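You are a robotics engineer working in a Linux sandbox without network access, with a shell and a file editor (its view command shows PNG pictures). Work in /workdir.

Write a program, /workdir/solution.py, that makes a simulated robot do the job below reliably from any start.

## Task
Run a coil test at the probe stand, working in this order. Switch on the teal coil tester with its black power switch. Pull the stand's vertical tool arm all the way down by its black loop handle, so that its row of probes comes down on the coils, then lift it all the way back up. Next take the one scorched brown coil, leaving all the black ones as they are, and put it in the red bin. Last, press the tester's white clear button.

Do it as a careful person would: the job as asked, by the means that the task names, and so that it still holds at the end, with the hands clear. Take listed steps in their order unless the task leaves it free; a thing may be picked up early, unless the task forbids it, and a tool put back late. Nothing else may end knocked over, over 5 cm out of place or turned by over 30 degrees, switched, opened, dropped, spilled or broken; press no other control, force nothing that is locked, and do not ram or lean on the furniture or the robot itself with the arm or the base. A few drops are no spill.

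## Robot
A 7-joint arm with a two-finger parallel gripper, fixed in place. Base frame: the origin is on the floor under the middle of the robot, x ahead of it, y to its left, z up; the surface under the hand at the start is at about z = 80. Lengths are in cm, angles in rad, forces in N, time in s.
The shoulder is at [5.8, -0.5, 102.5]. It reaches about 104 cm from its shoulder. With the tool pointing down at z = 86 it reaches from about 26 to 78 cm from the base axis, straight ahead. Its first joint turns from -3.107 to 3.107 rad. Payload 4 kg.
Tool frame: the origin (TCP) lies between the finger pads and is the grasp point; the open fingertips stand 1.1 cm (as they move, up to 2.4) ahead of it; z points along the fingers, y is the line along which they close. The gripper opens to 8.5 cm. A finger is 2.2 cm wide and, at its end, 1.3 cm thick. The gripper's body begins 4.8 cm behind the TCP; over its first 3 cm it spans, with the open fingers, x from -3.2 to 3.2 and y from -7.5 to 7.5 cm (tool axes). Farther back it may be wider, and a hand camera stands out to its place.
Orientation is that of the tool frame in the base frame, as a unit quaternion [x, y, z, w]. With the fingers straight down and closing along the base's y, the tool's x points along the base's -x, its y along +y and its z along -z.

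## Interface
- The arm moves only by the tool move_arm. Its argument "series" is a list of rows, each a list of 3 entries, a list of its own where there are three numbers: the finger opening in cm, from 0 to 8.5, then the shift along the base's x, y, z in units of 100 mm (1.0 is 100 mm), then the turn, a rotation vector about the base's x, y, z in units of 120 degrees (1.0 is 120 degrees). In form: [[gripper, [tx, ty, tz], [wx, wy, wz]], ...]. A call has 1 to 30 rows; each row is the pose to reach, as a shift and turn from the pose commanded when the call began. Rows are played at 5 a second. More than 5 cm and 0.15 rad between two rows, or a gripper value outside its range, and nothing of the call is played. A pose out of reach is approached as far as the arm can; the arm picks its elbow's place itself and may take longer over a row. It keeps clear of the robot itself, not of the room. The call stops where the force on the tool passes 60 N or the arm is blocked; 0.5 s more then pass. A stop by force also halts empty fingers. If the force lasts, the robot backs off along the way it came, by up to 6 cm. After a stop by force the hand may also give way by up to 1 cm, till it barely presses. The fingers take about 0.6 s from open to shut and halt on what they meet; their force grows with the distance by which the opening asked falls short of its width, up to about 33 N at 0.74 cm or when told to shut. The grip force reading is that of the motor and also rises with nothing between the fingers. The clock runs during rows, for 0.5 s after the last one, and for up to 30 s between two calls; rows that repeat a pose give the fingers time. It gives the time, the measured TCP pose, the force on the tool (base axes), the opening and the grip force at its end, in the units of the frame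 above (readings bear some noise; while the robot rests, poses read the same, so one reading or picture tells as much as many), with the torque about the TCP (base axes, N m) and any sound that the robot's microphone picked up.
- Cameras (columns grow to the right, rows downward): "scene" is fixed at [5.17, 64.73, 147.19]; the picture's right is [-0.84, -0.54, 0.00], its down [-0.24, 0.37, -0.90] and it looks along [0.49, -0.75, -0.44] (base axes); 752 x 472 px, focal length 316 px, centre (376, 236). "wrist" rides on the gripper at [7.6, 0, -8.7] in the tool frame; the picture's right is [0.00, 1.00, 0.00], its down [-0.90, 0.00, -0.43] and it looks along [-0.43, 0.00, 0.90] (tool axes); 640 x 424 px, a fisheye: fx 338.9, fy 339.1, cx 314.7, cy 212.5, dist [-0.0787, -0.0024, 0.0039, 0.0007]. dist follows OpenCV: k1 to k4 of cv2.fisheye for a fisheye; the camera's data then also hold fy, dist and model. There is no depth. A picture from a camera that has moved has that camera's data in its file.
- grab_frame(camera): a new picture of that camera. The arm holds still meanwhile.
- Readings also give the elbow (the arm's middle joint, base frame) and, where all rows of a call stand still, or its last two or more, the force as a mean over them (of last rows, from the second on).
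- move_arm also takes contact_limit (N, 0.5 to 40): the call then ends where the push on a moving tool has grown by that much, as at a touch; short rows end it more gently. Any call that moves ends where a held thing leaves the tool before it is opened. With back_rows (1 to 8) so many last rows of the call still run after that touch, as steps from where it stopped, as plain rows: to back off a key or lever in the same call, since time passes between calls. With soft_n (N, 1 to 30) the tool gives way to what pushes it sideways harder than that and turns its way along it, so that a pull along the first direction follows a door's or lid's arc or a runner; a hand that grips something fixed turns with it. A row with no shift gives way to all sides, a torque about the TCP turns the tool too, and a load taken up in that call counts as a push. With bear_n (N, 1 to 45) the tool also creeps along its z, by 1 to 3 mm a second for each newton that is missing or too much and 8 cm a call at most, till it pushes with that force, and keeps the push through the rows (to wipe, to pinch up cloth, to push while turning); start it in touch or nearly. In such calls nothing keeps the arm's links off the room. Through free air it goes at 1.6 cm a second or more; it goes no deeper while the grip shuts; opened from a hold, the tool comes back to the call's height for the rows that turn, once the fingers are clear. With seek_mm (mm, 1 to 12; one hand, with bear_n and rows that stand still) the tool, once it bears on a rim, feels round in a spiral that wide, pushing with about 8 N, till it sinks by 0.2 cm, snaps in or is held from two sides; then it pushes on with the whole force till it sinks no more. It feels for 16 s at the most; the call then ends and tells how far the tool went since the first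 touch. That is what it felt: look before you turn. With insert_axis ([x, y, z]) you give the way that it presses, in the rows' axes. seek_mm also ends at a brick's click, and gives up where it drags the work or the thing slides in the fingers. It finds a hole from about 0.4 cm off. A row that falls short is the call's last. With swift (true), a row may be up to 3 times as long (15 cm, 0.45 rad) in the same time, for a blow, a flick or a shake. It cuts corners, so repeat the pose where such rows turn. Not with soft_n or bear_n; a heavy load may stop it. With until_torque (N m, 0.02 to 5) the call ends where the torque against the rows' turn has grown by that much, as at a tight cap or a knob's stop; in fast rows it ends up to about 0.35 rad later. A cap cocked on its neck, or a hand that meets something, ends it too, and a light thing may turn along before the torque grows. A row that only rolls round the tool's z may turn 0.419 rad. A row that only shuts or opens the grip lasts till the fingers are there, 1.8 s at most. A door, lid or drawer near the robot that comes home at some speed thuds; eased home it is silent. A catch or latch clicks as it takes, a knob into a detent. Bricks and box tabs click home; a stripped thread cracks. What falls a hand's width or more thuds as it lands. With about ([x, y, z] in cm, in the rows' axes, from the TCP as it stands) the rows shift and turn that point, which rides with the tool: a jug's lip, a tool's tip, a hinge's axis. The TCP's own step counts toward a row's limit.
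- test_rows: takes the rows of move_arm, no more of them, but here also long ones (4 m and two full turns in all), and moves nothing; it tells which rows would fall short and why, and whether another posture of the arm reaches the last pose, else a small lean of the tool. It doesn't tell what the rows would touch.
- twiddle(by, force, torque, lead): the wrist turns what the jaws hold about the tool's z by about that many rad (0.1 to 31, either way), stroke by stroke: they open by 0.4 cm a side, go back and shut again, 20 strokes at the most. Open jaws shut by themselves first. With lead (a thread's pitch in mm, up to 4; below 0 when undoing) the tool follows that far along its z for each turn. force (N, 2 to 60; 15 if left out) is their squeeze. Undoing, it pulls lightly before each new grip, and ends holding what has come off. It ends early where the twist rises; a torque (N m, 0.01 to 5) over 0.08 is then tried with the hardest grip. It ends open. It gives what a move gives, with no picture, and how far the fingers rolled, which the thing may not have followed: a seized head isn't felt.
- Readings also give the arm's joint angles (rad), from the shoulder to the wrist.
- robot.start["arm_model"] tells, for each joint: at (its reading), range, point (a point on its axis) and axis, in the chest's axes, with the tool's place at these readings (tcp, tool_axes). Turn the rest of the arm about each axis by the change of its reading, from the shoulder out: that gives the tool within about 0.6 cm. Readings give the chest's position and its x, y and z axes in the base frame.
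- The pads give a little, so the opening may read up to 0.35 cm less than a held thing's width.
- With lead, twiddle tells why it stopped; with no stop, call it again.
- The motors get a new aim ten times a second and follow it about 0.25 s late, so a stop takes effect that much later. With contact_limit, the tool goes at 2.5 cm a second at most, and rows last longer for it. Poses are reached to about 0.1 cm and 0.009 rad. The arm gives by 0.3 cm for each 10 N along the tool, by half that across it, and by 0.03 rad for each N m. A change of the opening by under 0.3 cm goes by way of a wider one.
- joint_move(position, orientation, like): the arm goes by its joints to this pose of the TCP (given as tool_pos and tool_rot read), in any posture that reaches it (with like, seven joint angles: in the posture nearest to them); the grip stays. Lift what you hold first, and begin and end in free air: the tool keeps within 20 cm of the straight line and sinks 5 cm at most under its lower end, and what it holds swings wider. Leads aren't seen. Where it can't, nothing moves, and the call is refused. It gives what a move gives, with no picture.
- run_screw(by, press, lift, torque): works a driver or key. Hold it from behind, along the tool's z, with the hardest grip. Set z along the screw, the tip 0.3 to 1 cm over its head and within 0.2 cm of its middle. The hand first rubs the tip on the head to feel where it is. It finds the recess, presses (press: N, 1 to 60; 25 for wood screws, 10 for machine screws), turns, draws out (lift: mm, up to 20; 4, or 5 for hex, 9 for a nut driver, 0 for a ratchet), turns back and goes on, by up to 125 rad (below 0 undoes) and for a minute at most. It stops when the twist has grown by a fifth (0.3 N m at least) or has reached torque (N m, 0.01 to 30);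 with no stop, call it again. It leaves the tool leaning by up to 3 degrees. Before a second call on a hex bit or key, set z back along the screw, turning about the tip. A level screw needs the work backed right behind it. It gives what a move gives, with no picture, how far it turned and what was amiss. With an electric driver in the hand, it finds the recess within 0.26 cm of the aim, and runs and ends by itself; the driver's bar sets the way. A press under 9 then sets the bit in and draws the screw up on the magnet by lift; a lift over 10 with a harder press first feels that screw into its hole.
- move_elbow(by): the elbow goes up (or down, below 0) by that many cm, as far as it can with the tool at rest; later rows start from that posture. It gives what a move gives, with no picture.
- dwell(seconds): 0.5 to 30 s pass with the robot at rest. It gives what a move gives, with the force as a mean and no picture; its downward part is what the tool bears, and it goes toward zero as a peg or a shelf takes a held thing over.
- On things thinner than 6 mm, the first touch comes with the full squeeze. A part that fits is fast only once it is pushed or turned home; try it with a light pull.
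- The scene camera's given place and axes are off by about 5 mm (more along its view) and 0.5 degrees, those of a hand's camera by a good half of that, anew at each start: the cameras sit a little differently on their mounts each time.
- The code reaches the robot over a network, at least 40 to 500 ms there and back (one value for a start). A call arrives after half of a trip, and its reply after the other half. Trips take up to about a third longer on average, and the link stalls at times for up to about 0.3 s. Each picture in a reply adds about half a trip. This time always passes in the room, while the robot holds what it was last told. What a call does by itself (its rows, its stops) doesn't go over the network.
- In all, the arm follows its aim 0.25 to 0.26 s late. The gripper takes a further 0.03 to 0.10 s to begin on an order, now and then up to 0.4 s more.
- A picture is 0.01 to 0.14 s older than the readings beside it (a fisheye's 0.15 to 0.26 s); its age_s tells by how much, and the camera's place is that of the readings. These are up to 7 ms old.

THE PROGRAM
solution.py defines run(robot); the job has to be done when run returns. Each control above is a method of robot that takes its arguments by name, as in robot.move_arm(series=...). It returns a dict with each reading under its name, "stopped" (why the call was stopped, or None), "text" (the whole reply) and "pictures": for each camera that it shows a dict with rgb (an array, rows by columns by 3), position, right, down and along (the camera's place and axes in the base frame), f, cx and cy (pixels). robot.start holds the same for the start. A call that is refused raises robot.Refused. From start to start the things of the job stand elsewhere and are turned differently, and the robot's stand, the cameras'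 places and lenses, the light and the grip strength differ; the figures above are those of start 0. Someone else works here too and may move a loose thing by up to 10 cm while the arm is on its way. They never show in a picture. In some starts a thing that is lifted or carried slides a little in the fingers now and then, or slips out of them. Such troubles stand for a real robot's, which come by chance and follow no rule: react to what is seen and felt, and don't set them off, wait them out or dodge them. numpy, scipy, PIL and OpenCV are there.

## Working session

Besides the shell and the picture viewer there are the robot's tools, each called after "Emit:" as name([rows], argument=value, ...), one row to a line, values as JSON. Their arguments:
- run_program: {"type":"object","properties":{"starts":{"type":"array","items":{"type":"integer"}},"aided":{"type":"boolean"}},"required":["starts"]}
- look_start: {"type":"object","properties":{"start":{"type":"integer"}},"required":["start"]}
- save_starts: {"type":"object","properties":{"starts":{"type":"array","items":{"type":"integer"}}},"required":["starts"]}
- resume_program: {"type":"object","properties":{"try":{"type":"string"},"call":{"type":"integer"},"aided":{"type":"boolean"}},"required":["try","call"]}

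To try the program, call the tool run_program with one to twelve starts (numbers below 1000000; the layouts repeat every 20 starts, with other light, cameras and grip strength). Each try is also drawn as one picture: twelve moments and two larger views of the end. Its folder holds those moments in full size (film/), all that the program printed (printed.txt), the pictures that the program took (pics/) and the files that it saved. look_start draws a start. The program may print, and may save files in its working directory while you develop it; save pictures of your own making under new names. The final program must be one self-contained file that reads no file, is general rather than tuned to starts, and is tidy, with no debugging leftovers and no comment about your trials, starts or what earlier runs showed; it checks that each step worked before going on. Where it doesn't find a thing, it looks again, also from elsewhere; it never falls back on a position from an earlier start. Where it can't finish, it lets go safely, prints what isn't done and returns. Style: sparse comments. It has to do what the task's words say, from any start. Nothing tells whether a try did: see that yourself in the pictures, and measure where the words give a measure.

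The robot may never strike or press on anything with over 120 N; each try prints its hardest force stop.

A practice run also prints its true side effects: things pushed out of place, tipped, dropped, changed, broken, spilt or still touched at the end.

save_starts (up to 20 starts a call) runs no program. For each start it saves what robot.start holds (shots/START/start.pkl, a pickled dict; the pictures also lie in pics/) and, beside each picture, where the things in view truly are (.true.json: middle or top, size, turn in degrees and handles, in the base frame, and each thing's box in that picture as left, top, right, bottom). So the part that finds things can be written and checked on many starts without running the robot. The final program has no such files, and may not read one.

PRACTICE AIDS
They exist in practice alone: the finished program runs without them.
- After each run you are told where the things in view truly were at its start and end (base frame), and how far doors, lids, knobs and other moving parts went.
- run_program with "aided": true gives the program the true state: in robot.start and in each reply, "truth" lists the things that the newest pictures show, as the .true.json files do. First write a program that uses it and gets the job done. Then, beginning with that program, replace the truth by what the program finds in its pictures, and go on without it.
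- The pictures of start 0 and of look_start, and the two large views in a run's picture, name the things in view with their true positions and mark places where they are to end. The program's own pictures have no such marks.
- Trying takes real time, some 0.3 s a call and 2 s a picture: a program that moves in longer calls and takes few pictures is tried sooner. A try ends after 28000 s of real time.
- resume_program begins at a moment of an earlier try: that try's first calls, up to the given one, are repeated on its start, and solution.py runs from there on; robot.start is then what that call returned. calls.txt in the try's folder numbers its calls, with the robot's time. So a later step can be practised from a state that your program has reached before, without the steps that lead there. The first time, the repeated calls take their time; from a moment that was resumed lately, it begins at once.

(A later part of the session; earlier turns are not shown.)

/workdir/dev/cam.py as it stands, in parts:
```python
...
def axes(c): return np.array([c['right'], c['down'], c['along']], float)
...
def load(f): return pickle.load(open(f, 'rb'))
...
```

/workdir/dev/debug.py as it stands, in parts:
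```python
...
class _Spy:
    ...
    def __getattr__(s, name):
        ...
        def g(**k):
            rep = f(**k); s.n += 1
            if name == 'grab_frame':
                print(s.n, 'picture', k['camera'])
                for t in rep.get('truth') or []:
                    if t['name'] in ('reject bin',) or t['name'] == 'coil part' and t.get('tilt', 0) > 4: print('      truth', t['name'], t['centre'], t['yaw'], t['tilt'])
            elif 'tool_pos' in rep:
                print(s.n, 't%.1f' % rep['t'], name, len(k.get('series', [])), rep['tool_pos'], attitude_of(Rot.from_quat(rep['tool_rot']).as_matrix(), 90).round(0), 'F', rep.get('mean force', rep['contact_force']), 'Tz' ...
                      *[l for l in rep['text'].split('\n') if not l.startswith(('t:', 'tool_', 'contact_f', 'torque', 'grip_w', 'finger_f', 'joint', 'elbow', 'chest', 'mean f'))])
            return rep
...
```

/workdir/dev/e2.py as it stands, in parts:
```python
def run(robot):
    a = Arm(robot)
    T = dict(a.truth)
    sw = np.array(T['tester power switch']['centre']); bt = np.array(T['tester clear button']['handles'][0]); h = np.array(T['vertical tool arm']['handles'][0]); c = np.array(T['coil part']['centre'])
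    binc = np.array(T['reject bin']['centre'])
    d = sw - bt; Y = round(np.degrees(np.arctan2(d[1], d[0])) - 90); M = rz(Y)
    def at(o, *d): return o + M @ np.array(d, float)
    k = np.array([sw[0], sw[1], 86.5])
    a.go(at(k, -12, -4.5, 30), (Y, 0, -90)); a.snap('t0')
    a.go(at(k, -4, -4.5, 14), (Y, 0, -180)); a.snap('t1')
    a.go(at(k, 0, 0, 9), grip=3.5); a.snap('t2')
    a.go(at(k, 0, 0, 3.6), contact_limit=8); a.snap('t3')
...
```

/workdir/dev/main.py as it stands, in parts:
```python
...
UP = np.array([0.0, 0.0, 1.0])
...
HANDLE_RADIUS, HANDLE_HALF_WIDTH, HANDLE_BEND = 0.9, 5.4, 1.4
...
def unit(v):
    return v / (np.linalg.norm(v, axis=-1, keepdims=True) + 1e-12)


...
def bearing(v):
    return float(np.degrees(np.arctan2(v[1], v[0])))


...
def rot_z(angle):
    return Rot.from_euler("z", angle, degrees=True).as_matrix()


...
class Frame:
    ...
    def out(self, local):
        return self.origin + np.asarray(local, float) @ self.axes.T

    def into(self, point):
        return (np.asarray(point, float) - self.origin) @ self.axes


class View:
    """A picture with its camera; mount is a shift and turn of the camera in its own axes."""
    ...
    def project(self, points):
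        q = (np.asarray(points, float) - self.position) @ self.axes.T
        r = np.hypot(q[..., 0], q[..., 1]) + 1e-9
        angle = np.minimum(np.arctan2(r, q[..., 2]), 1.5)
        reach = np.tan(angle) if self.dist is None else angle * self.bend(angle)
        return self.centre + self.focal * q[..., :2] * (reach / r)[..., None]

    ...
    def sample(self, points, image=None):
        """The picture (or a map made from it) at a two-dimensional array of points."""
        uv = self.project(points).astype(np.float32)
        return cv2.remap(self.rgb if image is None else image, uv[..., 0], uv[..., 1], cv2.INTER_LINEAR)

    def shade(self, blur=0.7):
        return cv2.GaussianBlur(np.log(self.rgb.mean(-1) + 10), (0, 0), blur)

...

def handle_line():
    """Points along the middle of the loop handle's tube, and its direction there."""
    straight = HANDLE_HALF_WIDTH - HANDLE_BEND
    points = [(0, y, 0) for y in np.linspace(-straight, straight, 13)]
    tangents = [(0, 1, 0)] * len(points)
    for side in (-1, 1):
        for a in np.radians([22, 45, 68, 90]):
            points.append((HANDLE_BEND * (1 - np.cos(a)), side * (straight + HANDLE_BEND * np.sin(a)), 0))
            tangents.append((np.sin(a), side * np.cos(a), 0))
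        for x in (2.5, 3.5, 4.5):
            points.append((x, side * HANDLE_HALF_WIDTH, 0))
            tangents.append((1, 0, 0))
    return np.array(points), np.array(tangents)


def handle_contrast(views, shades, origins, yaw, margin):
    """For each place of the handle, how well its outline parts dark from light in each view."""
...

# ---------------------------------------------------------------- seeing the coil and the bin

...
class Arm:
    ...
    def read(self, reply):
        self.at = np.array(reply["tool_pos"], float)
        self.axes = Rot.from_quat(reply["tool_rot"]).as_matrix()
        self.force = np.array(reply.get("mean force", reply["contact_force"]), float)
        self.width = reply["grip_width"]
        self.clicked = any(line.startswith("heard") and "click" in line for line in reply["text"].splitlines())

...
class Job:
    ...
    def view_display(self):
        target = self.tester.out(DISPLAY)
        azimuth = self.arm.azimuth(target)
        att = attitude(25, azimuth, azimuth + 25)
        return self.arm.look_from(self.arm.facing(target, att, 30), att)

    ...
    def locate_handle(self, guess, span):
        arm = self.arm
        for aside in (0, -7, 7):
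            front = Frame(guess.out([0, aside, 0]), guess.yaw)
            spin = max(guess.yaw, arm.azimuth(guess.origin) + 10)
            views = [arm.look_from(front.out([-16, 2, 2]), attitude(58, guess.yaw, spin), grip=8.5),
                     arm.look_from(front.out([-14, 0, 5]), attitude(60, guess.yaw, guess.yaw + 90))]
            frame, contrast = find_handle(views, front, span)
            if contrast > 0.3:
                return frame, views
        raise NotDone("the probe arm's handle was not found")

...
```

View /workdir/v/a.png

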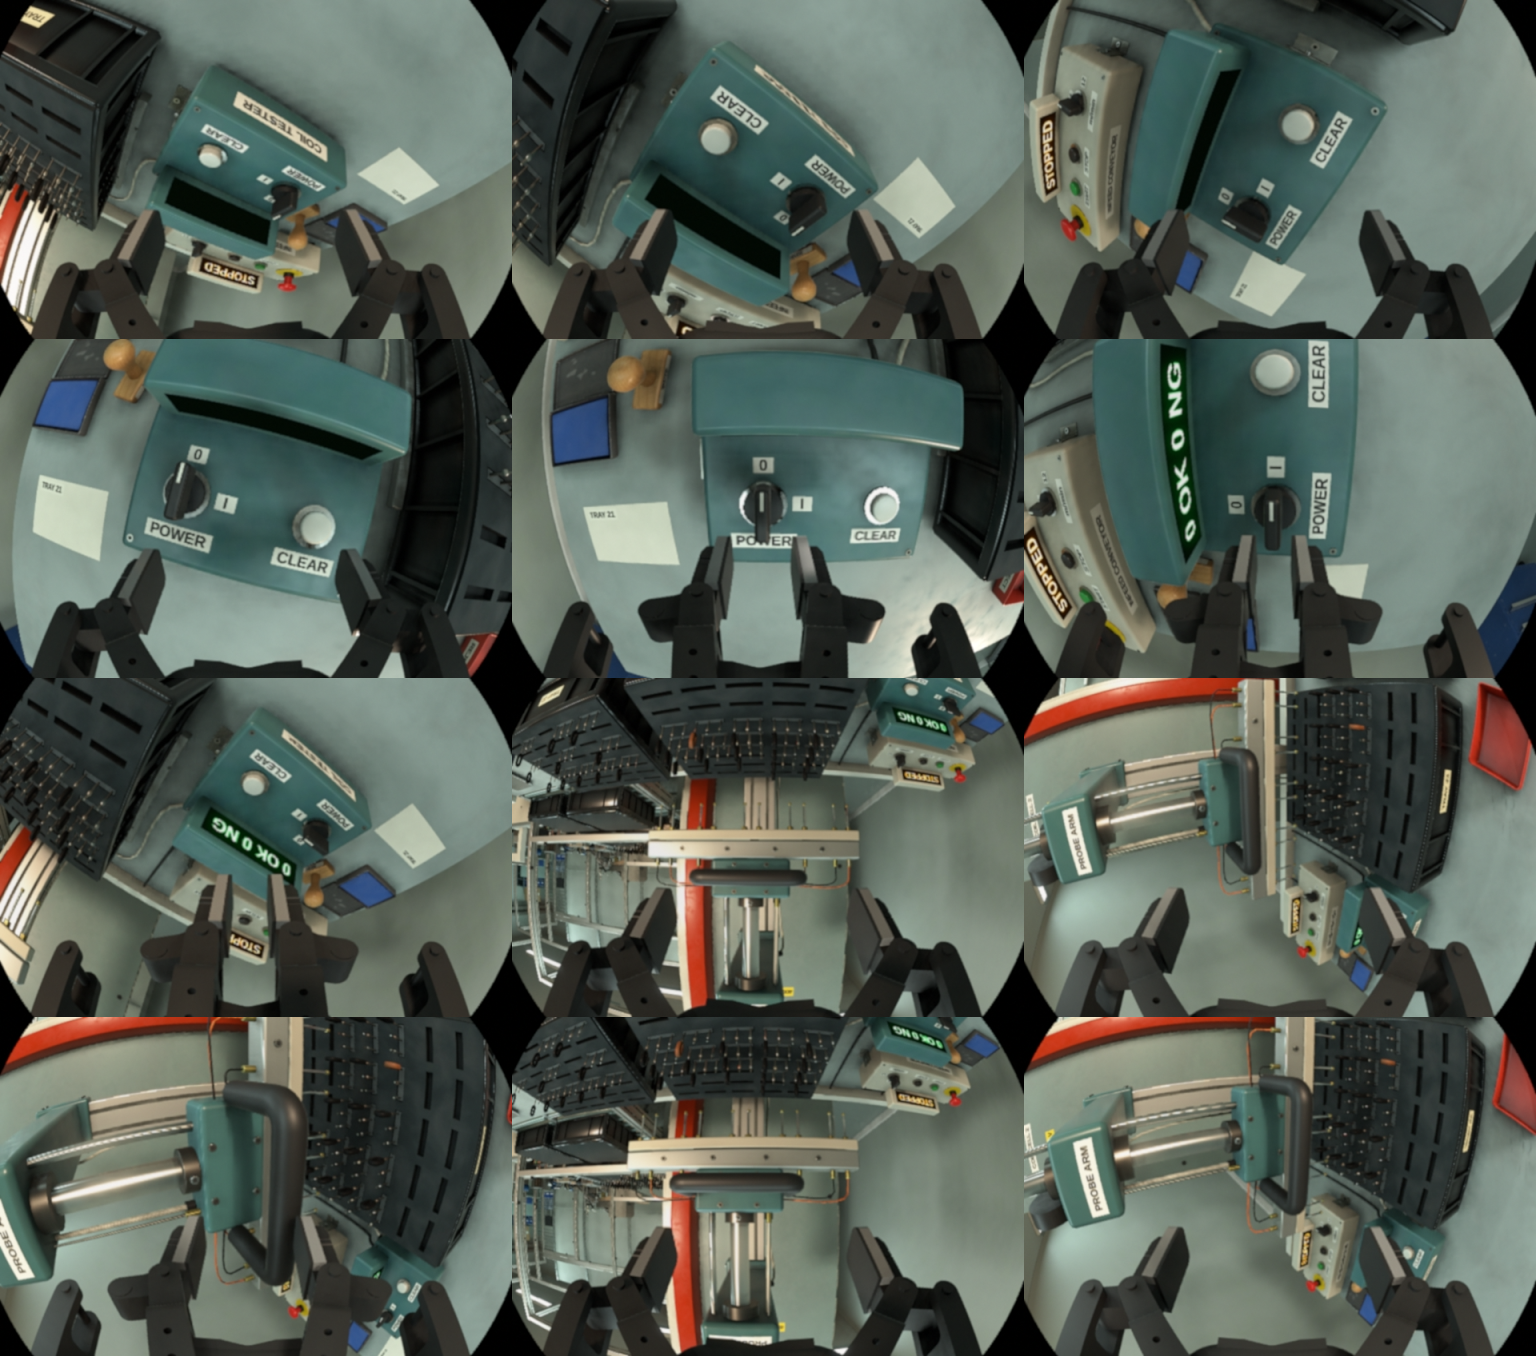

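```bash
cd /workdir; cat > dev/util.py <<'EOF'
import sys,json,glob,pickle,os,re,time
sys.path.insert(0,'/workdir/dev')
from main import *
np.set_printoptions(precision=2,suppress=True,linewidth=220)
def pic(f,mount=np.zeros(6)):
    d=json.load(open(f.replace('.png','.json'))); d['rgb']=cv2.imread(f)[...,::-1]; return View(d,np.array(mount,float))
def mount_of(run):
    m=re.findall(r'fit_tester \(Frame\(\[(.*?)\], (.*?)\), \[(.*?)\]',open(run+'/printed.txt').read())[-1]
    return np.array(m[2].split(),float), Frame(np.array(m[0].split(),float),float(m[1]))
def truth(i):
    d={}
    for c in ('scene','wrist'):
        for t in json.load(open(f'/workdir/shots/{i%20}/pics/000_{c}.true.json'))['things']: d[t['name']]=t
    a=np.array(d['tester power switch']['centre']);b=np.array(d['tester clear button']['centre'])
    o=(a+b)/2;o[2]=86.5; yaw=round(bearing(a-b)-90)
    return dict(tester=Frame(o,yaw),handle=Frame(d['vertical tool arm']['handles'][0],yaw),coil=Frame(d['coil part']['centre'],yaw),bin=Frame(np.array(d['reject bin']['centre'])-2.5*UP,d['reject bin']['yaw']))
def crop(v,P,half=110,sc=3,marks=()):
    c=np.round(v.project(P)).astype(int); im=cv2.copyMakeBorder(v.rgb[...,::-1].astype(np.uint8),400,400,400,400,0)
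    im=im[c[1]+400-half:c[1]+400+half,c[0]+400-half:c[0]+400+half]; im=cv2.resize(im,None,fx=sc,fy=sc,interpolation=cv2.INTER_CUBIC); im=(255*(im/255.)**.75).astype(np.uint8)
    for pts,col in marks:
        for u in v.project(np.reshape(pts,(-1,3))): cv2.circle(im,tuple(np.round((u-c+half+.5)*sc-.5).astype(int).tolist()),2,col,-1)
    return im
EOF
cat > /tmp/t.py <<'EOF'
import sys; sys.path.insert(0,'dev')
from util import *
run='runs/004_start1'; m,_=mount_of(run); T=truth(1)['handle']
V=[pic(f'{run}/pics/{k}_wrist.png',m) for k in ('028','030','033')]
bad=Frame([47.68,-57.75,115.83],-44.3)
def outl(v,F):
    p,t=handle_line(); p=F.out(p); t=t@F.axes.T; a=unit(np.cross(t,p-v.position)); return np.vstack([p+.9*a,p-.9*a])
for F in (T,bad):
  for mg,bl in ((.5,1.5),(.3,1.2),(.15,1.0)): print(mg,handle_contrast(V,[v.shade(bl) for v in V],F.origin[None],F.yaw,mg).ravel())
cv2.imwrite('v/a.png',np.hstack([crop(v,T.origin,150,2,[(outl(v,T),(0,255,0)),(outl(v,bad),(0,0,255))]) for v in V]))
EOF
python3 /tmp/t.py
```

```text
0.5 [0.53 0.21 0.42]
0.3 [0.53 0.28 0.5 ]
0.15 [0.41 0.28 0.4 ]
0.5 [0.78 0.47 0.29]
0.3 [0.75 0.38 0.31]
0.15 [0.63 0.27 0.23]
```

View /workdir/v/a.png

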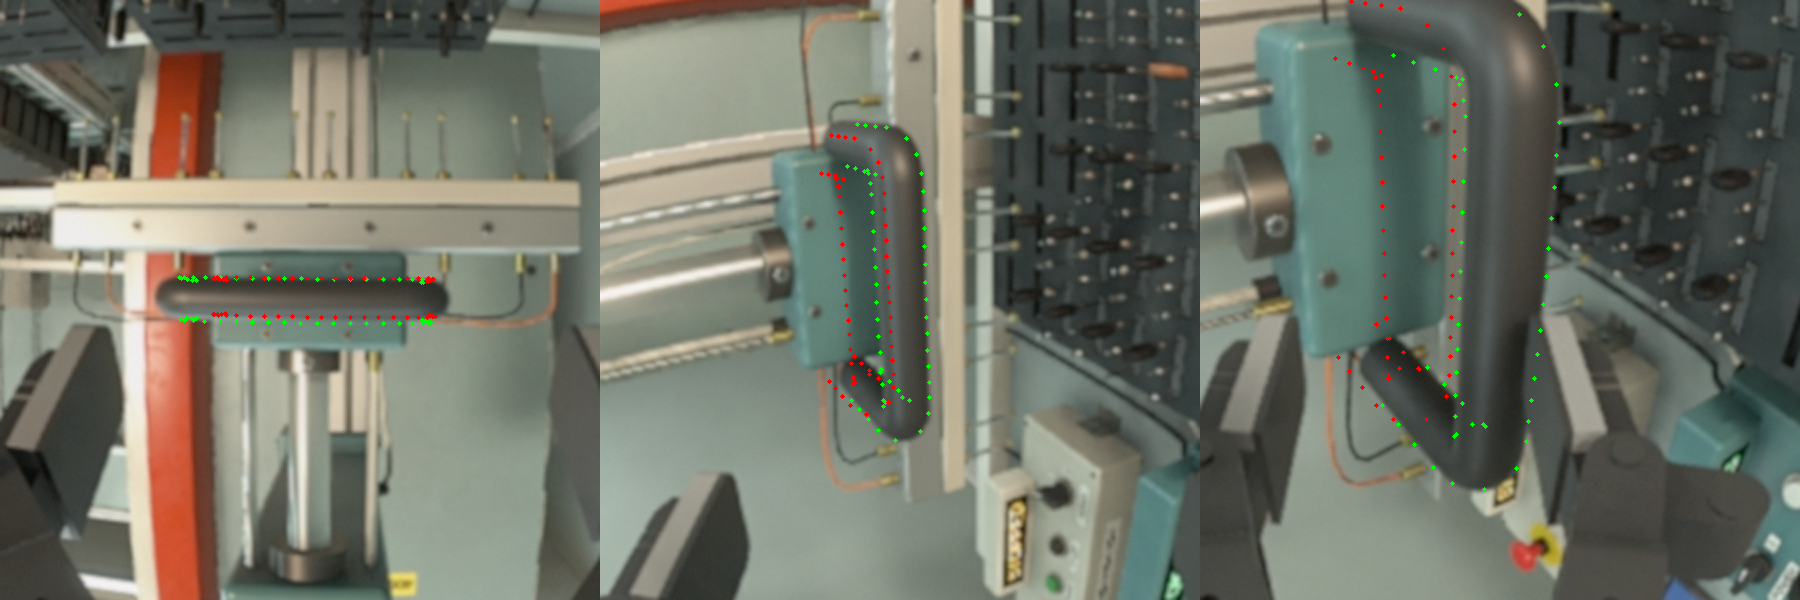

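```bash
cd /workdir; python3 - <<'EOF'
s=open('dev/main.py').read()
a=s.index('def handle_line'); b=s.index('# ---------------------------------------------------------------- seeing the coil')
s=s[:a]+'''def handle_outline(view, frame):
    """The loop handle's outline in a view: points in the tube's middle and the ways out from them."""
    straight = HANDLE_HALF_WIDTH - HANDLE_BEND
    half = [(0, y, 0) for y in np.arange(0.2, straight, 0.4)]
    half += [(HANDLE_BEND * (1 - np.cos(a)), straight + HANDLE_BEND * np.sin(a), 0) for a in np.linspace(0, np.pi / 2, 6)]
    half += [(x, HANDLE_HALF_WIDTH, 0) for x in np.arange(HANDLE_BEND + 0.4, 6.5, 0.4)]
    local = np.vstack([half, np.array(half) * [1, -1, 1]])
    offsets = frame.out(local) - view.position
    sight = unit(offsets)
    first = unit(np.cross(sight, UP))
    turns = np.linspace(0, 2 * np.pi, 24, endpoint=False)[:, None, None]
    outward = np.cos(turns) * first + np.sin(turns) * np.cross(sight, first)
    rim = unit(offsets + HANDLE_RADIUS * outward)
    gaps = np.linalg.norm(np.cross(rim[:, :, None], offsets), axis=-1).min(-1)
    turn, point = np.nonzero((gaps > 0.985 * HANDLE_RADIUS) & (local[:, 0] < 4.5))
    keep = np.argsort(point, kind="stable")[np.linspace(0, len(point) - 1, 70).astype(int)]
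    return local[point[keep]], outward[turn[keep], point[keep]]


def not_black(view, blur):
    """A map that is low on black things, and high on light and on teal ones."""
    red, green, _ = np.moveaxis(cv2.GaussianBlur(view.rgb, (0, 0), blur) + 10, -1, 0)
    return np.log(np.maximum(red, green)) + 2 * np.clip(np.log(green / red) - 0.12, 0, 0.3)


def find_handle(views, guess, span):
    """The handle's frame within span (x, y, z) of a guess, and its worst contrast in the views."""
    def contrast(origins, yaw):
        scores = []
        for view, image, (points, outward) in zip(views, images, outlines):
            line = origins[:, None] + points @ rot_z(yaw).T
            inside, outside = (view.sample(line + (HANDLE_RADIUS + d) * outward, image) for d in (-margin, margin))
            scores.append(np.tanh((outside - inside) / 0.5).mean(1))
        return np.array(scores)

    offsets = np.stack(np.meshgrid(*(np.arange(-s, s + 0.1, 0.5) for s in span)), -1).reshape(-1, 3)
    origins = guess.out(offsets)
    margin, images, outlines = 0.45, [not_black(v, 1.5) for v in views], [handle_outline(v, guess) for v in views]
    scores = np.concatenate([contrast(origins[k:k + 8000], guess.yaw).sum(0) for k in range(0, len(origins), 8000)])
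    x = np.append(origins[scores.argmax()], guess.yaw)
    for margin, blur in ((0.35, 2.0), (0.2, 1.2)):
        images, outlines = [not_black(v, blur) for v in views], [handle_outline(v, Frame(x[:3], x[3])) for v in views]
        simplex = x + np.vstack([np.zeros(4), np.diag([0.4, 0.3, 0.3, 1.5])])
        x = minimize(lambda p: 0.01 * (p[3] - guess.yaw) ** 2 - contrast(p[None, :3], p[3]).sum(), x,
                     method="Nelder-Mead", options={"initial_simplex": simplex, "xatol": 0.01, "fatol": 1e-4}).x
    return Frame(x[:3], x[3]), float(contrast(x[None, :3], x[3]).min())


'''+s[b:]
open('dev/main.py','w').write(s)
EOF
cat > /tmp/t.py <<'EOF'
import sys; sys.path.insert(0,'dev')
from util import *
import main
run='runs/004_start1'; m,_=mount_of(run); T=truth(1)['handle']
V=[pic(f'{run}/pics/{k}_wrist.png',m) for k in ('028','030','039','042')]
for r in (0.7,0.75,0.8,0.85):
  for hw in (5.2,5.3,5.4,5.5):
    for bend in (1.0,1.4,1.8):
      main.HANDLE_RADIUS,main.HANDLE_HALF_WIDTH,main.HANDLE_BEND=r,hw,bend
      f,c=find_handle(V,T,(0,0,0)); print(r,hw,bend,T.into(f.origin),round(f.yaw,1),round(c,3))
EOF
python3 /tmp/t.py | sort -k9 -n | awk '{print $NF, $0}' | sort -n | tail -14
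```

```text
0.598 0.85 5.3 1.8 [-0.21 -0.11 -0.02] -45.2 0.598
0.605 0.8 5.3 1.0 [-0.03 -0.11 -0.05] -45.2 0.605
0.613 0.85 5.3 1.0 [-0.02 -0.12 -0.06] -45.0 0.613
0.618 0.8 5.5 1.8 [-0.11 -0.05 -0.05] -45.3 0.618
0.623 0.85 5.4 1.8 [-0.12 -0.06 -0.06] -45.2 0.623
0.63 0.8 5.4 1.0 [ 0.07 -0.1  -0.08] -44.8 0.63
0.635 0.85 5.3 1.4 [-0.11 -0.13 -0.04] -44.8 0.635
0.667 0.85 5.4 1.0 [ 0.08 -0.1  -0.09] -44.7 0.667
0.667 0.85 5.5 1.4 [ 0.06 -0.01 -0.09] -45.1 0.667
0.672 0.85 5.5 1.8 [-0.04 -0.03 -0.08] -45.2 0.672
0.674 0.8 5.5 1.4 [ 0.03 -0.03 -0.08] -44.9 0.674
0.674 0.85 5.4 1.4 [-0.03 -0.09 -0.06] -45.0 0.674
0.677 0.85 5.5 1.0 [ 0.11 -0.02 -0.1 ] -45.2 0.677
0.683 0.8 5.5 1.0 [ 0.07 -0.04 -0.09] -45.0 0.683
```

```bash
cd /workdir; sed -i 's/^HANDLE_RADIUS, HANDLE_HALF_WIDTH, HANDLE_BEND = .*/HANDLE_RADIUS, HANDLE_HALF_WIDTH, HANDLE_BEND = 0.8, 5.5, 1.3/; s/return self.arm.look_from(self.arm.facing(target, att, 30), att)/return self.arm.look_from(self.arm.facing(target, att, 30), att, grip=8.5)/; s/if contrast > 0.3:/if contrast > 0.45:/' dev/main.py
cat > /tmp/t.py <<'EOF'
import sys; sys.path.insert(0,'dev')
from util import *
run='runs/004_start1'; m,_=mount_of(run); T=truth(1)['handle']
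for ks in (('028','030'),('039','042'),('044','047'),('049','052')):
    V=[pic(f'{run}/pics/{k}_wrist.png',m) for k in ks]
    for off in ([0,0,0],[3.2,-4.1,2.3],[-3.3,3.2,-2.2],[0,0,8.1],[0,12,0],[9,0,0],[0,0,-8]):
        t=time.time(); f,c=find_handle(V,Frame(T.out(off),-45),(6,6,5)); print(ks,off,T.into(f.origin),round(f.yaw,1),round(c,2),round(time.time()-t,1))
EOF
python3 /tmp/t.py; cat dev/main.py dev/debug.py > solution.py
```

```text
('028', '030') [0, 0, 0] [ 0.11 -0.   -0.09] -44.9 0.69 1.0
('028', '030') [3.2, -4.1, 2.3] [ 0.08 -0.01 -0.09] -44.9 0.67 0.6
('028', '030') [-3.3, 3.2, -2.2] [ 0.11 -0.   -0.09] -44.8 0.69 0.6
('028', '030') [0, 0, 8.1] [ 4.78  0.34 14.22] -45.4 0.27 0.6
('028', '030') [0, 12, 0] [ 0.1  -0.02 -0.09] -44.8 0.67 0.6
('028', '030') [9, 0, 0] [ 3.87  0.59 -0.21] -45.1 0.29 0.6
('028', '030') [0, 0, -8] [ -6.6    1.   -11.49] -45.1 0.33 0.7
('039', '042') [0, 0, 0] [ 0.03 -0.12 -0.07] -44.6 0.67 0.9
('039', '042') [3.2, -4.1, 2.3] [ 0.02 -0.08 -0.07] -44.8 0.66 0.6
('039', '042') [-3.3, 3.2, -2.2] [-0.03  0.   -0.07] -45.5 0.6 0.6
('039', '042') [0, 0, 8.1] [-1.32  1.96 11.43] -45.8 0.17 0.7
('039', '042') [0, 12, 0] [-0.32  5.44 -0.05] -44.2 0.16 0.7
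('039', '042') [9, 0, 0] [ 6.88  1.32 -1.29] -44.6 0.28 0.8
('039', '042') [0, 0, -8] [-5.36  1.   -9.54] -45.3 0.24 0.8
('044', '047') [0, 0, 0] [ 0.02 -0.05 -0.05] -45.2 0.75 0.8
('044', '047') [3.2, -4.1, 2.3] [-0.01 -0.04 -0.03] -45.0 0.76 0.8
('044', '047') [-3.3, 3.2, -2.2] [ 0.01 -0.05 -0.04] -45.2 0.75 0.7
('044', '047') [0, 0, 8.1] [-4.64 -2.78  3.49] -44.8 0.19 0.7
('044', '047') [0, 12, 0] [-0.11  4.19 -0.04] -44.5 0.27 0.9
('044', '047') [9, 0, 0] [ 6.89  2.64 -1.37] -44.6 0.32 0.8
('044', '047') [0, 0, -8] [ 3.87  4.77 -3.43] -46.2 0.29 0.7
('049', '052') [0, 0, 0] [-0.06 -0.1  -0.1 ] -45.0 0.43 0.8
('049', '052') [3.2, -4.1, 2.3] [-0.06 -0.1  -0.1 ] -44.9 0.43 0.6
('049', '052') [-3.3, 3.2, -2.2] [-0.05 -0.1  -0.1 ] -44.9 0.43 0.6
('049', '052') [0, 0, 8.1] [-3.82 -0.17 10.61] -45.5 0.02 0.6
('049', '052') [0, 12, 0] [ 1.83  7.8  -0.78] -45.0 0.18 0.6
('049', '052') [9, 0, 0] [ 9.38 -1.83 -2.42] -44.9 0.22 0.6
('049', '052') [0, 0, -8] [ -3.69   3.41 -10.7 ] -44.9 0.21 0.6
```

Emit:
run_program(starts=[1,3,6])

```text
start 1: the program ran to its end; ended at 163 s after 88 calls; force stops 0; side effects: none; picture: runs/005_start1/film.png
truly, at the start (base frame, cm): tester power switch middle [69.1, -31.6, 88.1], turned to 0.0 degrees (shut 0.0, open 90.0); vertical tool arm middle [49.5, -60.6, 119.8], slid to 0.0 (shut 0.0, open 11.4); coil part middle [44.5, -65.6, 94.2], turned -135.0 degrees; reject bin middle [25.7, -55.0, 82.5], turned 125.0 degrees; tester clear button middle [62.7, -38.0, 87.1], slid to -0.0 (shut 0.0, open 0.4)
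truly, at the end (base frame, cm): tester power switch middle [69.1, -31.6, 88.1], turned to 90.0 degrees (shut 0.0, open 90.0); vertical tool arm middle [49.5, -60.6, 119.8], slid to 0.0 (shut 0.0, open 11.4); coil part middle [25.5, -55.9, 81.1], turned -150.0 degrees; reject bin middle [25.7, -55.0, 82.5], turned 125.0 degrees; tester clear button middle [62.7, -38.0, 87.1], slid to -0.0 (shut 0.0, open 0.4)
truly, parts that move: tester power switch turns from 0 (shut) to 90 (open) degrees: 0 at the start, 0 to 90 on the way, 90 at the end; vertical tool arm slides from 0 (shut) to 114 (open) mm: 0 at the start, 0 to 114 on the way, 0 at the end; tester clear button slides from 0 (shut) to 4 (open) mm: -0 at the start, -0 to 4 on the way, -0 at the end; third test probe slides from 0 (shut) to 6 (open) mm: -0 at the start, -0 to 3.7 on the way, -0 at the end; fourth test probe slides from 0 (shut) to 6 (open) mm: -0 at the start, -0 to 3.9 on the way, -0 at the end; fifth test probe slides from 0 (shut) to 6 (open) mm: -0 at the start, -0 to 3.8 on the way, -0 at the end; first test probe slides from 0 (shut) to 6 (open) mm: -0 at the start, -0 to -0 on the way, -0 at the end; second test probe slides from 0 (shut) to 6 (open) mm: -0 at the start, -0 to 3 on the way, -0 at the end
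ture wrist
    find_bin (Frame([ 25.73 -55.07  80.01], 34.9), 0.29) [0.0s]
bin (array([ 25.73, -55.07,  80.01]), 34.866092099549014) 0.29495908618304
72 t135.1 move_arm 4 [25.24, -57.31, 87.58] [ -0.  -0. -46.] F [-0.03, -0.27, -0.61] Tz 0.01 w 0.63 q [-0.87, 0.95, 0.85, 1.14, -0.67, 1.32, -2.28] 
73 picture wrist
    find_bin (Frame([ 25.71 -55.    80.01], 34.8), 0.33) [0.1s]
bin (array([ 25.71, -55.  ,  80.01]), 34.816440423685194) 0.3270095779735277
74 t137.3 move_arm 4 [25.23, -57.32, 87.59] [ -0.  -0. -46.] F [0.05, -0.22, 0.01] Tz -0.02 w 3.0 q [-0.87, 0.95, 0.85, 1.14, -0.67, 1.32, -2.28] 
75 t139.2 move_arm 5 [25.48, -57.36, 99.61] [ -1.  -0. -46.] F [0.14, 0.1, 0.99] Tz 0.0 w 8.52 q [-0.92, 0.85, 0.88, 0.89, -0.61, 1.61, -2.38] 
76 picture wrist
in bin [array([-2.8, -2.2,  1.3]), array([  4.1, -13.5,   1.3]), array([  0.6, -13.8,   1.3]), array([ -1.6, -14.9,   1.3]), array([  6.4, -14.2,   1.3]), array([  3.5, -14.9,   1.3]), array([  0.5, -16.7,   1.3]), array([  2.3, -16.7,   1.3])]
77 t143.1 move_arm 13 [58.06, -34.1, 104.06] [ 21. -13.  -6.] F [0.55, 0.08, 0.02] Tz -0.02 w 8.52 q [-0.11, 0.54, 0.8, 1.38, -0.56, 0.98, -2.27] 
78 picture wrist
79 t146.0 move_arm 4 [62.74, -37.8, 94.94] [ 4. -3. -8.] F [-0.3, -0.3, -0.2] Tz -0.02 w 0.0 q [-0.38, 0.99, 0.73, 0.68, -0.6, 1.52, -2.48] 
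80 t147.6 move_arm 4 [62.78, -37.96, 90.9] [-0. -0. -8.] F [-0.8, -0.6, -0.2] Tz -0.02 w 0.0 q [-0.43, 1.1, 0.7, 0.55, -0.61, 1.6, -2.52] 
81 t150.4 move_arm 10 [62.64, -37.95, 89.75] [-0. -0. -8.] F [1.17, -0.67, 2.23] Tz -0.01 w 0.0 q [-0.42, 1.1, 0.7, 0.6, -0.61, 1.56, -2.5]  heard: click
82 t151.8 move_arm 3 [62.66, -37.96, 89.59] [-0. -0. -8.] F [-0.17, 0.1, 4.06] Tz 0.01 w 0.0 q [-0.42, 1.1, 0.7, 0.6, -0.61, 1.56, -2.5] 
83 t153.2 move_arm 3 [62.65, -37.95, 89.58] [-0. -0. -8.] F [1.4, -0.59, 5.36] Tz -0.02 w 0.0 q [-0.41, 1.1, 0.7, 0.61, -0.61, 1.55, -2.5] 
84 t154.6 move_arm 3 [62.66, -37.95, 89.57] [-0. -0. -8.] F [-0.8, 0.36, 8.4] Tz 0.01 w 0.0 q [-0.41, 1.1, 0.7, 0.6, -0.61, 1.56, -2.5] 
85 t156.2 move_arm 4 [62.66, -37.96, 92.02] [-0. -0. -8.] F [-0.3, -0.3, 0.2] Tz 0.0 w 0.0 q [-0.44, 1.09, 0.7, 0.52, -0.6, 1.63, -2.52] 
86 t158.5 move_arm 6 [58.03, -34.09, 104.14] [ 21. -13.  -6.] F [-0.48, 0.3, 0.49] Tz -0.04 w 8.52 q [-0.11, 0.54, 0.81, 1.38, -0.56, 0.98, -2.26] 
87 picture wrist
88 t162.9 move_arm 12 [32.39, -19.09, 127.07] [ 12.  -8. -10.] F [-0.5, 0.13, 0.18] Tz 0.02 w 8.52 q [0.33, -0.18, 0.73, 1.28, 0.17, 1.74, -2.87] 
The coil test is done.
END

start 3: the program ran to its end; ended at 133 s after 86 calls; force stops 0; side effects: none; picture: runs/005_start3/film.png
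truly, at the start (base frame, cm): tester power switch middle [71.2, 16.5, 88.1], turned to 0.0 degrees (shut 0.0, open 90.0); vertical tool arm middle [77.8, -17.9, 119.8], slid to 0.0 (shut 0.0, open 11.4); coil part middle [77.8, -24.9, 94.2], turned -90.0 degrees; reject bin middle [43.9, -58.3, 82.5], turned -91.0 degrees; tester clear button middle [71.2, 7.5, 87.1], slid to -0.0 (shut 0.0, open 0.4)
truly, at the end (base frame, cm): tester power switch middle [71.2, 16.5, 88.1], turned to 90.0 degrees (shut 0.0, open 90.0); vertical tool arm middle [77.8, -17.9, 119.8], slid to 0.0 (shut 0.0, open 11.4); coil part middle [45.0, -58.6, 81.1], turned -96.0 degrees; reject bin middle [43.9, -58.3, 82.5], turned -91.0 degrees; tester clear button middle [71.2, 7.5, 87.1], slid to -0.0 (shut 0.0, open 0.4); coil part middle [69.5, -62.1, 94.1], turned -91.0 degrees; coil part middle [69.7, -50.0, 94.1], turned -91.0 degrees; coil part middle [69.8, -43.8, 94.1], turned -90.0 degrees; coil part middle [78.4, -56.2, 94.1], turned -92.0 degrees; coil part middle [78.2, -68.4, 94.1], turned -91.0 degrees; press ram middle [68.5, -87.0, 96.8], slid to -0.0 (shut 0.0, open 3.1); coil part middle [78.6, -44.0, 94.1], turned -91.0 degrees; rework tray middle [85.0, -56.5, 86.0], turned -91.0 degrees; coil part middle [87.1, -62.5, 94.1], turned -91.0 degrees; coil part middle [87.2, -56.4, 94.1], turned -91.0 degrees; coil part middle [86.9, -68.6, 94.1], turned -91.0 degrees
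truly, parts that move: tester power switch turns from 0 (shut) to 90 (open) degrees: 0 at the start, 0 to 90 on the way, 90 at the end; vertical tool arm slides from 0 (shut) to 114 (open) mm: 0 at the start, 0 to 114 on the way, 0 at the end; tester clear button slides from 0 (shut) to 4 (open) mm: -0 at the start, -0 to -0 on the way, -0 at the end; first test probe slides from 0 (shut) to 6 (open) mm: -0 at the start, -0 to -0 on the way, -0 at the end; second test probe slides from 0 (shut) to 6 (open) mm: -0 at the start, -0 to 3 on the way, -0 at the end; third test probe slides from 0 (shut) to 6 (open) mm: -0 at the start, -0 to 3.7 on the way, -0 at the end; fourth test probe slides from 0 (shut) to 6 (open) mm: -0 at the start, -0 to 3.9 on the way, -0 at the end; infeed speed switch turns from 0 (shut) to 90 (open) degrees: 0 at the start, 0 to 0 on the way, 0 at the end
([ 43.81, -58.31,  80.07]), 179.63209389458396) 0.3684343558625684
74 t120.0 move_arm 5 [44.88, -59.95, 95.27] [ 2. -3. -1.] F [-0.11, -0.17, -0.15] Tz -0.04 w 0.63 q [-0.98, 1.22, 0.66, 0.03, -0.65, 1.83, -2.15] 
75 picture wrist
    find_bin (Frame([ 43.76 -58.35  80.07], -0.1), 0.37) [0.0s]
bin (array([ 43.76, -58.35,  80.07]), -0.12338917387812147) 0.37385084749618064
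76 t122.0 move_arm 4 [44.88, -60.04, 87.52] [-0. -0. -1.] F [-0.12, -0.27, -0.47] Tz 0.0 w 0.63 q [-0.9, 1.29, 1.1, 0.22, -1.05, 1.74, -2.05] 
77 t122.9 move_arm 2 [44.88, -60.05, 87.55] [-0. -0. -1.] F [-0.02, -0.09, 0.14] Tz 0.02 w 0.63 q [-0.9, 1.29, 1.1, 0.22, -1.05, 1.74, -2.05] 
78 t124.5 move_arm 3 [45.26, -60.23, 87.65] [ 0. -0.  0.] F [-0.21, -0.15, -0.32] Tz -0.01 w 0.63 q [-0.96, 1.33, 1.26, 0.06, -1.25, 1.79, -2.12] 
79 picture wrist
    find_bin (Frame([ 43.53 -58.34  80.07], 180.0), 0.77) [0.0s]
bin (array([ 43.53, -58.34,  80.07]), 179.99999975863633) 0.7711912281774379
80 t126.3 move_arm 4 [45.26, -60.23, 87.65] [ 0. -0.  0.] F [0.11, -0.07, -0.17] Tz -0.04 w 3.02 q [-0.96, 1.33, 1.26, 0.06, -1.25, 1.79, -2.12] 
81 t127.5 move_arm 5 [45.26, -60.23, 87.65] [ 0. -0.  0.] F [-0.3, 0.1, -0.3] Tz -0.02 w 8.5 q [-0.96, 1.33, 1.26, 0.06, -1.25, 1.79, -2.12]  out of reach, approached as far as the arm can: row 1 (row 1: joint 4 at its end (1 is at the shoulder); short by 3.9 cm and 0.0 rad)
82 t128.5 move_arm 2 [45.26, -60.23, 87.65] [ 0. -0.  0.] F [-0.04, -0.15, -0.2] Tz 0.01 w 8.5 q [-0.96, 1.33, 1.26, 0.06, -1.25, 1.79, -2.12] 
83 t129.7 move_arm 6 [45.27, -60.06, 88.79] [ 0. -0.  0.] F [0.5, 0.0, -0.1] Tz -0.02 w 8.5 q [-0.97, 1.31, 1.25, 0.04, -1.25, 1.81, -2.14]  out of reach, approached as far as the arm can: row 1 (row 1: joint 4 at its end (1 is at the shoulder); short by 1.9 cm and 0.0 rad)
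84 t130.7 move_arm 2 [45.26, -60.06, 88.78] [ 0. -0.  0.] F [0.14, 0.08, 0.1] Tz -0.01 w 8.5 q [-0.97, 1.31, 1.25, 0.04, -1.25, 1.81, -2.14] 
85 t131.9 move_arm 5 [45.18, -59.96, 89.95] [ 1. -1.  0.] F [-0.7, -0.1, -1.2] Tz 0.02 w 8.5 q [-0.97, 1.3, 1.25, 0.03, -1.24, 1.82, -2.14]  out of reach, approached as far as the arm can: row 1 (row 1: joint 4 at its end (1 is at the shoulder); short by 2.5 cm and 0.0 rad)
86 t132.8 move_arm 2 [45.18, -59.96, 89.94] [ 1. -1.  0.] F [0.36, -0.14, 0.19] Tz -0.02 w 8.5 q [-0.97, 1.3, 1.25, 0.03, -1.24, 1.82, -2.14] 
Stopped: the arm did not get to [ 45.3 -60.4  99.7] (None). Not done: put the scorched coil in the bin; press the clear button.
END

start 6: the program ran to its end; ended at 140 s after 87 calls; force stops 0; side effects: none; picture: runs/005_start6/film.png
truly, at the start (base frame, cm): tester power switch middle [51.4, -42.2, 88.1], turned to 0.0 degrees (shut 0.0, open 90.0); vertical tool arm middle [31.8, -71.2, 119.8], slid to 0.0 (shut 0.0, open 11.4); coil part middle [26.8, -76.2, 94.2], turned -135.0 degrees; reject bin middle [25.8, -45.0, 82.5], turned 2.0 degrees; tester clear button middle [45.1, -48.6, 87.1], slid to -0.0 (shut 0.0, open 0.4)
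truly, at the end (base frame, cm): tester power switch middle [51.4, -42.2, 88.1], turned to 90.0 degrees (shut 0.0, open 90.0); vertical tool arm middle [31.8, -71.2, 119.8], slid to 0.0 (shut 0.0, open 11.4); coil part middle [25.9, -45.9, 81.1], turned -140.0 degrees; reject bin middle [25.8, -45.0, 82.5], turned 2.0 degrees; tester clear button middle [45.1, -48.6, 87.1], slid to -0.0 (shut 0.0, open 0.4)
truly, parts that move: tester power switch turns from 0 (shut) to 90 (open) degrees: 0 at the start, 0 to 90 on the way, 90 at the end; vertical tool arm slides from 0 (shut) to 114 (open) mm: 0 at the start, 0 to 114 on the way, 0 at the end; tester clear button slides from 0 (shut) to 4 (open) mm: -0 at the start, -0 to 4 on the way, -0 at the end; infeed speed switch turns from 0 (shut) to 90 (open) degrees: 0 at the start, 0 to 0 on the way, 0 at the end; infeed stop button slides from 0 (shut) to 4 (open) mm: -0 at the start, -0 to -0 on the way, -0 at the end; third test probe slides from 0 (shut) to 6 (open) mm: -0 at the start, -0 to 3.7 on the way, -0 at the end; fourth test probe slides from 0 (shut) to 6 (open) mm: -0 at the start, -0 to 3.9 on the way, -0 at the end; fifth test probe slides from 0 (shut) to 6 (open) mm: -0 at the start, -0 to 3.8 on the way, -0 at the end
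5, -2.51] 
69 picture wrist
    find_bin (Frame([ 25.51 -44.92  80.01], 90.8), 0.59) [0.0s]
bin (array([ 25.51, -44.92,  80.01]), 90.82553956959957) 0.5908742709404211
70 t118.7 move_arm 5 [25.16, -47.36, 95.05] [ -1.  -0. -45.] F [-0.33, -0.2, -0.88] Tz 0.01 w 0.67 q [-0.84, 0.59, 0.58, 1.43, -0.32, 1.21, -2.47] 
71 picture wrist
    find_bin (Frame([ 25.51 -44.88  80.01], 91.4), 1.04) [0.0s]
bin (array([ 25.51, -44.88,  80.01]), 91.44832489761268) 1.040452833488862
72 t120.3 move_arm 4 [25.17, -47.37, 87.65] [ -1.  -0. -45.] F [-0.04, -0.33, -0.99] Tz 0.0 w 0.67 q [-0.85, 0.68, 0.55, 1.54, -0.38, 1.03, -2.42] 
73 picture wrist
    find_bin (Frame([ 25.48 -44.83  80.01], 91.8), 1.06) [0.0s]
bin (array([ 25.48, -44.83,  80.01]), 91.84489176643658) 1.0634464580828007
74 t122.2 move_arm 4 [25.17, -47.38, 87.66] [ -1.  -0. -45.] F [-0.1, -0.23, -0.08] Tz 0.02 w 2.99 q [-0.85, 0.68, 0.55, 1.54, -0.38, 1.03, -2.42] 
75 t123.8 move_arm 5 [25.17, -47.38, 99.68] [ -0.  -0. -45.] F [0.21, 0.3, 0.87] Tz -0.01 w 8.52 q [-0.82, 0.56, 0.62, 1.35, -0.31, 1.33, -2.48] 
76 picture wrist
in bin [array([-3.7, -0.1,  1.3])]
77 t126.3 move_arm 9 [41.95, -41.9, 104.13] [ 17. -19. -22.] F [0.19, -0.37, -0.2] Tz -0.03 w 8.52 q [-0.5, 0.32, 0.5, 1.62, -0.26, 0.82, -2.44] 
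78 picture wrist
79 t127.9 move_arm 4 [44.91, -48.52, 95.03] [  3.  -4. -26.] F [0.9, 0.6, -0.1] Tz 0.02 w 0.0 q [-0.68, 0.78, 0.48, 1.05, -0.35, 1.29, -2.49] 
80 t129.3 move_arm 4 [45.04, -48.51, 91.09] [ -1.  -1. -26.] F [0.1, -0.2, 0.2] Tz -0.01 w 0.0 q [-0.69, 0.88, 0.48, 0.99, -0.36, 1.34, -2.5] 
81 t132.0 move_arm 10 [45.07, -48.55, 89.71] [ -0.  -1. -26.] F [1.28, -0.63, 2.51] Tz 0.0 w 0.0 q [-0.69, 0.89, 0.48, 1.01, -0.36, 1.31, -2.5]  heard: click
82 t133.2 move_arm 3 [45.09, -48.52, 89.56] [ -0.  -1. -26.] F [-0.11, 0.42, 4.29] Tz 0.0 w 0.0 q [-0.69, 0.89, 0.48, 1.01, -0.36, 1.31, -2.5] 
83 t134.4 move_arm 3 [45.08, -48.52, 89.56] [ -0.  -1. -26.] F [-0.87, 0.84, 7.7] Tz 0.06 w 0.0 q [-0.69, 0.89, 0.48, 1.02, -0.37, 1.3, -2.5] 
84 t135.6 move_arm 3 [45.05, -48.51, 92.05] [ -1.  -1. -26.] F [-0.2, 0.7, -0.6] Tz 0.01 w 0.0 q [-0.69, 0.87, 0.49, 0.97, -0.36, 1.37, -2.51] 
85 t137.4 move_arm 6 [41.98, -41.9, 104.13] [ 17. -18. -22.] F [-0.04, -0.14, 0.1] Tz -0.01 w 8.5 q [-0.51, 0.32, 0.49, 1.62, -0.28, 0.82, -2.42] 
86 picture wrist
87 t140.2 move_arm 10 [26.6, -26.53, 126.97] [ 10. -11. -27.] F [-0.45, 1.04, 0.46] Tz -0.04 w 8.5 q [-0.36, -0.11, 0.49, 1.26, 0.04, 1.71, -2.75] 
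The coil test is done.
END
```

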